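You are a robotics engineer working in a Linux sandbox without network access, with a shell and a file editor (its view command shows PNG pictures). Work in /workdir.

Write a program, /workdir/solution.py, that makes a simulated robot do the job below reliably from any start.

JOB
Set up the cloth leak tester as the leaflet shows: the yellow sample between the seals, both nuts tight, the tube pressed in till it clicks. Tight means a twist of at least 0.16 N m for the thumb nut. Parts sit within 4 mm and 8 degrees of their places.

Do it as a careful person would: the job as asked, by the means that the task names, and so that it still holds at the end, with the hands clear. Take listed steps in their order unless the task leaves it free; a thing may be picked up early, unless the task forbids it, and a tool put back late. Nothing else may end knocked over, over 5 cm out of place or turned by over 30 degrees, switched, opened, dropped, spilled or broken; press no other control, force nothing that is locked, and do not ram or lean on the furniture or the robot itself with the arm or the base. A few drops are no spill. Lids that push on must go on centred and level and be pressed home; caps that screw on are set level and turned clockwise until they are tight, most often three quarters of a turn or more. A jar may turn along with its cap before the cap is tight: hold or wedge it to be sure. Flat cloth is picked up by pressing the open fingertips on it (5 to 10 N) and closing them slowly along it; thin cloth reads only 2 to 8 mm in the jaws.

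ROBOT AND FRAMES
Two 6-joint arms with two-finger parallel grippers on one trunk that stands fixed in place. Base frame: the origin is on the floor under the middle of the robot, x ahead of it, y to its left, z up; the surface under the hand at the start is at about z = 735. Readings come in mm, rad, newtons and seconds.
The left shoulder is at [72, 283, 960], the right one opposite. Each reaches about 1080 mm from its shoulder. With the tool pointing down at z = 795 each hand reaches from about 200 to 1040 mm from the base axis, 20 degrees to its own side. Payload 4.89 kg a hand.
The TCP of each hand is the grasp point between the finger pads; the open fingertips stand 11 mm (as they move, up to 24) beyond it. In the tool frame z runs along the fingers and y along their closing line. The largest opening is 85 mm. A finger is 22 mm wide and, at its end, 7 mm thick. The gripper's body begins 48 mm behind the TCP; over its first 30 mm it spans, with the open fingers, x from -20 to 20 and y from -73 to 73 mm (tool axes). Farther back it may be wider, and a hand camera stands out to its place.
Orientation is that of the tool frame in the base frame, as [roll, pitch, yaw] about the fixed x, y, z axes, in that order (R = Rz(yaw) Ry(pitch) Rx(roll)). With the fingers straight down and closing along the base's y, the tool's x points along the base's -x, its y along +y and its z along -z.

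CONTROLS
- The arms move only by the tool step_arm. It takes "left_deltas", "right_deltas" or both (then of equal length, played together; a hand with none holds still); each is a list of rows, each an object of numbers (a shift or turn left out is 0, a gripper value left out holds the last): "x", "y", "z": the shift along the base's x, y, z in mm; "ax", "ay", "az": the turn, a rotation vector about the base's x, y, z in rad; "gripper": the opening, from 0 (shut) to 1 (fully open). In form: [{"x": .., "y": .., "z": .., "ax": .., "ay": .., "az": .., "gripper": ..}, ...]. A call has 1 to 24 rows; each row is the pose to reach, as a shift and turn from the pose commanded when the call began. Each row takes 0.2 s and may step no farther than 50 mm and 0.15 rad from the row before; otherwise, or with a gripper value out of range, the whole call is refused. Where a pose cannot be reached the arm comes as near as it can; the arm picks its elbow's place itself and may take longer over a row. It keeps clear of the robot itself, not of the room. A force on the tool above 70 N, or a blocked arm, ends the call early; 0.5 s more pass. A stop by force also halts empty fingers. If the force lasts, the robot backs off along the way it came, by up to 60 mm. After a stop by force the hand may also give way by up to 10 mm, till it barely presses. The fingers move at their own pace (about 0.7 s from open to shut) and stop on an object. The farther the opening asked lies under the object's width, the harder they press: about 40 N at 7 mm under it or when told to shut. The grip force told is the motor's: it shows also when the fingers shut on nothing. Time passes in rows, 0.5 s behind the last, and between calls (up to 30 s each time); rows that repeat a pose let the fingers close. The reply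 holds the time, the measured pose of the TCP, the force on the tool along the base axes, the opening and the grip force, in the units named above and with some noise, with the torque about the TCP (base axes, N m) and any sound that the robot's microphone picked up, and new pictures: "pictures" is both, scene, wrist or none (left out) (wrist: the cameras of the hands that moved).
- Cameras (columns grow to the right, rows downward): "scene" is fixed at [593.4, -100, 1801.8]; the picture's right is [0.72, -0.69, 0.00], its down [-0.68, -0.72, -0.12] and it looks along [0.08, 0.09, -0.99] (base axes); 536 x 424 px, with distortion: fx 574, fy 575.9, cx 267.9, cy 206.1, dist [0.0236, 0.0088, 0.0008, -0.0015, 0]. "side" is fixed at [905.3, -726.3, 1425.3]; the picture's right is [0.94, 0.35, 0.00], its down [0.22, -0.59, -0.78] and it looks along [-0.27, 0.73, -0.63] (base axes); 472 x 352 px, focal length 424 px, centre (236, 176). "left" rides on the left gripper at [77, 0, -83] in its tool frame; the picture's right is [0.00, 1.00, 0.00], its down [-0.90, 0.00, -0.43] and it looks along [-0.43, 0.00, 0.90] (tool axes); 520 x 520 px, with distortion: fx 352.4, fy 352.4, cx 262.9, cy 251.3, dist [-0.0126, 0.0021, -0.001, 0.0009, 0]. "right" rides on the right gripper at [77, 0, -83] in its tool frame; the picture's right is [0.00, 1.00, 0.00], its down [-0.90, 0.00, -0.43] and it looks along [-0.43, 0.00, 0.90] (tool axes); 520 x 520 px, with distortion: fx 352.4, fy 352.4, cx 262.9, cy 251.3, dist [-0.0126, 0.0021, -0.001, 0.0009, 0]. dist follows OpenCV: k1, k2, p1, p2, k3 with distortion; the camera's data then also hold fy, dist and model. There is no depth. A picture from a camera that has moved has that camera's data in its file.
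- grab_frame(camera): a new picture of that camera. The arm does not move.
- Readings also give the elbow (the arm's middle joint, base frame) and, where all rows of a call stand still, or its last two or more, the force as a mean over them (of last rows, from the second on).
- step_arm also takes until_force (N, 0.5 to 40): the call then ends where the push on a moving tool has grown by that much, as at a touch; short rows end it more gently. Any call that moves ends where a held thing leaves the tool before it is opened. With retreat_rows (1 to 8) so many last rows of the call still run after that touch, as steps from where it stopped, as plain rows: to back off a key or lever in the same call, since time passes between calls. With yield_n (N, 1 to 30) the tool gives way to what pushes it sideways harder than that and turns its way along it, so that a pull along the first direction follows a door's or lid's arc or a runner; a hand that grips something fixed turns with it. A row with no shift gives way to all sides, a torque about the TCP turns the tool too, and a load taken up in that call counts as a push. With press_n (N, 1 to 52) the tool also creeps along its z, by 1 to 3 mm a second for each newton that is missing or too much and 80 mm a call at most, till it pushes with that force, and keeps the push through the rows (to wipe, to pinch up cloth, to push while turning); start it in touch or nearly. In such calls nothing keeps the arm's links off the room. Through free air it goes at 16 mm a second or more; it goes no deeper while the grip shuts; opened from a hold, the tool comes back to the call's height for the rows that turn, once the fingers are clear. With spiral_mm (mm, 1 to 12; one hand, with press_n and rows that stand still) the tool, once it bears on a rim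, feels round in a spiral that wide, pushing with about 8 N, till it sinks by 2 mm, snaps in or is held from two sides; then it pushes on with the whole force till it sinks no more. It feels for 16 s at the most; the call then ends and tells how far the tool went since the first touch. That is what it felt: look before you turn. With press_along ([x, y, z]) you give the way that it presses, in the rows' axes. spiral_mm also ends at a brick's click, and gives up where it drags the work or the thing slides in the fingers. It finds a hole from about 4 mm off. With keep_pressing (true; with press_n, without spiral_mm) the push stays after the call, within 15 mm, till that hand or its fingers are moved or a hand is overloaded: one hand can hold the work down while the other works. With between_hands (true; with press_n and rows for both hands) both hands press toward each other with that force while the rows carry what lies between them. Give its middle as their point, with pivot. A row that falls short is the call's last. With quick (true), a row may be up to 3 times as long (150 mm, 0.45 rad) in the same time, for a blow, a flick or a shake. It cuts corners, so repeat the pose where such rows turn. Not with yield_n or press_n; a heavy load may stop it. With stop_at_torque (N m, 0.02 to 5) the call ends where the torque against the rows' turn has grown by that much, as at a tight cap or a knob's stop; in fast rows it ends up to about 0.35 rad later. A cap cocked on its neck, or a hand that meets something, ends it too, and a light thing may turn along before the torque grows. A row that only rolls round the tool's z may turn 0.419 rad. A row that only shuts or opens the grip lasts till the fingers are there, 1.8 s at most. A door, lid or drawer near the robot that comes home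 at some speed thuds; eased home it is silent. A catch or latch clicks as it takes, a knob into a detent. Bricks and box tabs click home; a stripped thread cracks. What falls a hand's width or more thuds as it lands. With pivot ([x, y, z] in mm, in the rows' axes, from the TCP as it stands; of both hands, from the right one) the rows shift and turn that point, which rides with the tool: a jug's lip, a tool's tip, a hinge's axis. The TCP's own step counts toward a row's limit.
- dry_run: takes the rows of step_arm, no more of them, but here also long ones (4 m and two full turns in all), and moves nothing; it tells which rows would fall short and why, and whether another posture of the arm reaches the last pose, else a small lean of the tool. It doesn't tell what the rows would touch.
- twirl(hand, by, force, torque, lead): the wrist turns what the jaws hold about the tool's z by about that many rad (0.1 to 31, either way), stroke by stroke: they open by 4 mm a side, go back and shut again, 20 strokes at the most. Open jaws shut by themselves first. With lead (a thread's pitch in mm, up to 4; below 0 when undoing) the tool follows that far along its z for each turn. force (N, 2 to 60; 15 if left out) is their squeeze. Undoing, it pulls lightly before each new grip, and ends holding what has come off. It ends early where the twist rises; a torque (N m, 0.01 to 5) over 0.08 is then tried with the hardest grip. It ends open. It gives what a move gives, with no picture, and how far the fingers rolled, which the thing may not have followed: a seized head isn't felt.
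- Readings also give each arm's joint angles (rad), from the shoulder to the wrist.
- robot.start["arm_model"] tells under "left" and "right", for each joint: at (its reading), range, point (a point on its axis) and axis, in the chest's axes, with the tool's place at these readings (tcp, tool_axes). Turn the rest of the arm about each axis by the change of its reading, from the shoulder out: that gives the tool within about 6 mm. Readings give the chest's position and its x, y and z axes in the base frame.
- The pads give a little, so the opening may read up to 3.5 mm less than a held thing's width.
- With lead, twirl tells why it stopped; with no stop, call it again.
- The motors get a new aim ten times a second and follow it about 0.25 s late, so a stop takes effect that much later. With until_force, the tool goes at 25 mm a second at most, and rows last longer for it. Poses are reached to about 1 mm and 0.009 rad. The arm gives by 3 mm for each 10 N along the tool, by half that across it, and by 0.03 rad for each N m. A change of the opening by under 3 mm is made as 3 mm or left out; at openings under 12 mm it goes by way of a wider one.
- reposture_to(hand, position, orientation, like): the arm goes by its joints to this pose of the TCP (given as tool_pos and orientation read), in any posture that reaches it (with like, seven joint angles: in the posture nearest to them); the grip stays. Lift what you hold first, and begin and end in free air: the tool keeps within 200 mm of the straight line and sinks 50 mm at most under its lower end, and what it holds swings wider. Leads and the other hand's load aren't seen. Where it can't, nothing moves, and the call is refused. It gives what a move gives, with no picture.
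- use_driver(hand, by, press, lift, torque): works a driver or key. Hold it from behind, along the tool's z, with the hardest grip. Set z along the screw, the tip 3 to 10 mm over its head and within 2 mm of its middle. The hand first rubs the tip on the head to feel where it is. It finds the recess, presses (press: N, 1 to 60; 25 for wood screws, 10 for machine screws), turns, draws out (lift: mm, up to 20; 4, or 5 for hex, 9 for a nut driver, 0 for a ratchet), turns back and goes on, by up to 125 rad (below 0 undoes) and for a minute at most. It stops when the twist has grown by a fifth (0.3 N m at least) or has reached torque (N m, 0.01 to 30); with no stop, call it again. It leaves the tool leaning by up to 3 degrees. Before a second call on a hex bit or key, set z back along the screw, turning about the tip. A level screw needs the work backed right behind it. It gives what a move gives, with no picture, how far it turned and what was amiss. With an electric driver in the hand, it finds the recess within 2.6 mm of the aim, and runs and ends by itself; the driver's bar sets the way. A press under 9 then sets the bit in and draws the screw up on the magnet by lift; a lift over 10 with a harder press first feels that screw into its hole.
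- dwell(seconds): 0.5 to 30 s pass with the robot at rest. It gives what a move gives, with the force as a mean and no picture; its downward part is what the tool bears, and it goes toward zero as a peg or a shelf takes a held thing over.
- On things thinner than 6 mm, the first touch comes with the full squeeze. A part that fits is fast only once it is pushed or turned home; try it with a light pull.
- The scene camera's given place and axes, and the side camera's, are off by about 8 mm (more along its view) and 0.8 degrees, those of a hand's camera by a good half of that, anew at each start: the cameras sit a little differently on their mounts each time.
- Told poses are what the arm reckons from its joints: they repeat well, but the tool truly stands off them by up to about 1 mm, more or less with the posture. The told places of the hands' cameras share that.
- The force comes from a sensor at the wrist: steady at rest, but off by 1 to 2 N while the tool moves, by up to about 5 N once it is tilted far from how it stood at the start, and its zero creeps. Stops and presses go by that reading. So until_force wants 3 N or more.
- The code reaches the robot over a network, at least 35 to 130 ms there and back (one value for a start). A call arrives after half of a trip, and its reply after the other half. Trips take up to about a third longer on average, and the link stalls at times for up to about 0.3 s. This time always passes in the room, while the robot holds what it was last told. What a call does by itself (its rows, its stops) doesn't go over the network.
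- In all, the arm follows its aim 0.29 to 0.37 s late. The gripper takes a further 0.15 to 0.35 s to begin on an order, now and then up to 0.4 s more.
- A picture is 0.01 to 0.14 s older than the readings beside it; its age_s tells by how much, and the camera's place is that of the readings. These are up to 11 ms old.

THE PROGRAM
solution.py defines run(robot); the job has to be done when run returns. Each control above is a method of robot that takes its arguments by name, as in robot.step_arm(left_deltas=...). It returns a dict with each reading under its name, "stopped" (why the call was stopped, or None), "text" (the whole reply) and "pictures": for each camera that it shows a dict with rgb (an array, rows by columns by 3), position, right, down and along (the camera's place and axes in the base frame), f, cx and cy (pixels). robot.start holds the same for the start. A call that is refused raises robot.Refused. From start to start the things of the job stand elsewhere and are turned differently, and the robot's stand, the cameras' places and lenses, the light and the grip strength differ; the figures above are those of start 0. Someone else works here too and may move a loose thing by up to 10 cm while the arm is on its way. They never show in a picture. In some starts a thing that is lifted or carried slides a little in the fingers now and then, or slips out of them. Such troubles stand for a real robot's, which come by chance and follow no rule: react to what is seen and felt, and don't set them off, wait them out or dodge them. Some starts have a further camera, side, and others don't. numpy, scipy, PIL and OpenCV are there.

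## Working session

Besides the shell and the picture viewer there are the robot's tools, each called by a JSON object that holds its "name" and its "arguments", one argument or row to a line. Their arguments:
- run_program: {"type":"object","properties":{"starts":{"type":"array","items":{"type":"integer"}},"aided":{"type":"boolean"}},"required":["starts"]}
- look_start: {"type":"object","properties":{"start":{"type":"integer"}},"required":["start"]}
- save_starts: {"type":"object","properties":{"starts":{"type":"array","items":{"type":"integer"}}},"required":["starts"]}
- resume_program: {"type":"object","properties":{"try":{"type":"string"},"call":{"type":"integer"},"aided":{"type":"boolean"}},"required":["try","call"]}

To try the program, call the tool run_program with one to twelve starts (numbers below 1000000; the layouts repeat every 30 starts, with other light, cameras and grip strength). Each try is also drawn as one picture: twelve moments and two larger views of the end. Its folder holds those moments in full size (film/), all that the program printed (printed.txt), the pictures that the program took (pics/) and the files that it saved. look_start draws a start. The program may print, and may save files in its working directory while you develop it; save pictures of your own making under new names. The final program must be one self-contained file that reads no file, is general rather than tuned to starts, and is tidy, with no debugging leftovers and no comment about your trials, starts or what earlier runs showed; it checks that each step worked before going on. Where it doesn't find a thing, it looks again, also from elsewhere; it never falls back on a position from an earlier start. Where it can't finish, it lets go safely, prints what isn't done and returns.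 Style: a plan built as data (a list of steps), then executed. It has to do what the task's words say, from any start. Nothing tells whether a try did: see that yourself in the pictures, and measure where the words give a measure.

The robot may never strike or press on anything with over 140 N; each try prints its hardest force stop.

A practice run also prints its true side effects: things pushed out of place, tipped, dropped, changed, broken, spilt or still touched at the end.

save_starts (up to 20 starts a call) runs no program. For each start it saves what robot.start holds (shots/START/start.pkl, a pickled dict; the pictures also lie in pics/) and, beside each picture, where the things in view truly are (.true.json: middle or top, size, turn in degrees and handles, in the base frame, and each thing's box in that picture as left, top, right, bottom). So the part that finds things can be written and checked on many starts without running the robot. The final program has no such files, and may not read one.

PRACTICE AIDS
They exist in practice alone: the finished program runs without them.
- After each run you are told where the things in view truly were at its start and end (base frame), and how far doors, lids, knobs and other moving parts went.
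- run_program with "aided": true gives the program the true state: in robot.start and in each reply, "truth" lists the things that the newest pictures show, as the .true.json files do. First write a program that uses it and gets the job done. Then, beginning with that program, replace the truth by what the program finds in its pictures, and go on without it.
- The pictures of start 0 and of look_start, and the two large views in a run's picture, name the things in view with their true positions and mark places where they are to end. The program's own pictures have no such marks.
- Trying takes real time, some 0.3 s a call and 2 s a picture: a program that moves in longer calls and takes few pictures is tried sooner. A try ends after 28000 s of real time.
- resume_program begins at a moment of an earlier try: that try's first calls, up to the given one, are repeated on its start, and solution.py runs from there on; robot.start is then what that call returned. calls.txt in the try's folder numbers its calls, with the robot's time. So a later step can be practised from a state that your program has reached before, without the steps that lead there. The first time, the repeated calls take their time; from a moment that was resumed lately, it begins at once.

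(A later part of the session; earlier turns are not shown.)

```bash
cd /workdir; cmp solution.py core_v10.py && echo "solution.py == core_v10.py"; python3 -m py_compile solution.py && echo compiles; grep -n -E "^(import|from) " solution.py; echo "--- file access / truth:"; grep -n -E "open\(|np\.load|imread|imwrite|pickle|truth|\.save\(" solution.py; echo "--- long lines: $(awk 'length>120' solution.py | wc -l)"; grep -n -i -E "#.*(start [0-9]|trial|run [0-9]|debug|todo)" solution.py; echo ---; for d in runs/040_*; do [ -d "$d" ] && { echo "== $d"; cat $d/printed.txt | cut -c1-170; }; done
```

```text
solution.py == core_v10.py
compiles
7:from contextlib import suppress
8:from dataclasses import dataclass, replace
9:from functools import cached_property, lru_cache
10:from itertools import product
12:import cv2
13:import numpy as np
14:from scipy.optimize import least_squares
15:from scipy.spatial.transform import Rotation
--- file access / truth:
--- long lines: 0
---
== runs/040_start413
Trouble: the sleeve 2 slipped out of the fingers
Trouble: the sleeve 2 is nowhere to be seen
Trouble: the sleeve 2 is nowhere to be seen
Trouble: the sleeve 2 is nowhere to be seen
Not done: put the sleeve 2, put the well plate, put the seal 1, put the hoop, put the seal 2, put the clamp plate, put the nut 1, tighten the nut 1, put the nut 2, tighte
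== runs/040_start414
Trouble: the nut 1 is not between the fingers
== runs/040_start416
== runs/040_start417
Trouble: the cup slipped out of the fingers
Trouble: the sleeve 2 slipped out of the fingers
Trouble: the well plate slipped out of the fingers
Trouble: the clamp plate slipped out of the fingers
== runs/040_start418
== runs/040_start419
== runs/040_start421
Trouble: the sleeve 1 slipped out of the fingers
Trouble: the seal 1 slipped out of the fingers
== runs/040_start423
== runs/040_start432
Trouble: the seal 2 does not sit where it should
== runs/040_start438
Trouble: the funnel is not between the fingers
== runs/040_start445
Trouble: the hoop slipped out of the fingers
== runs/040_start452
```

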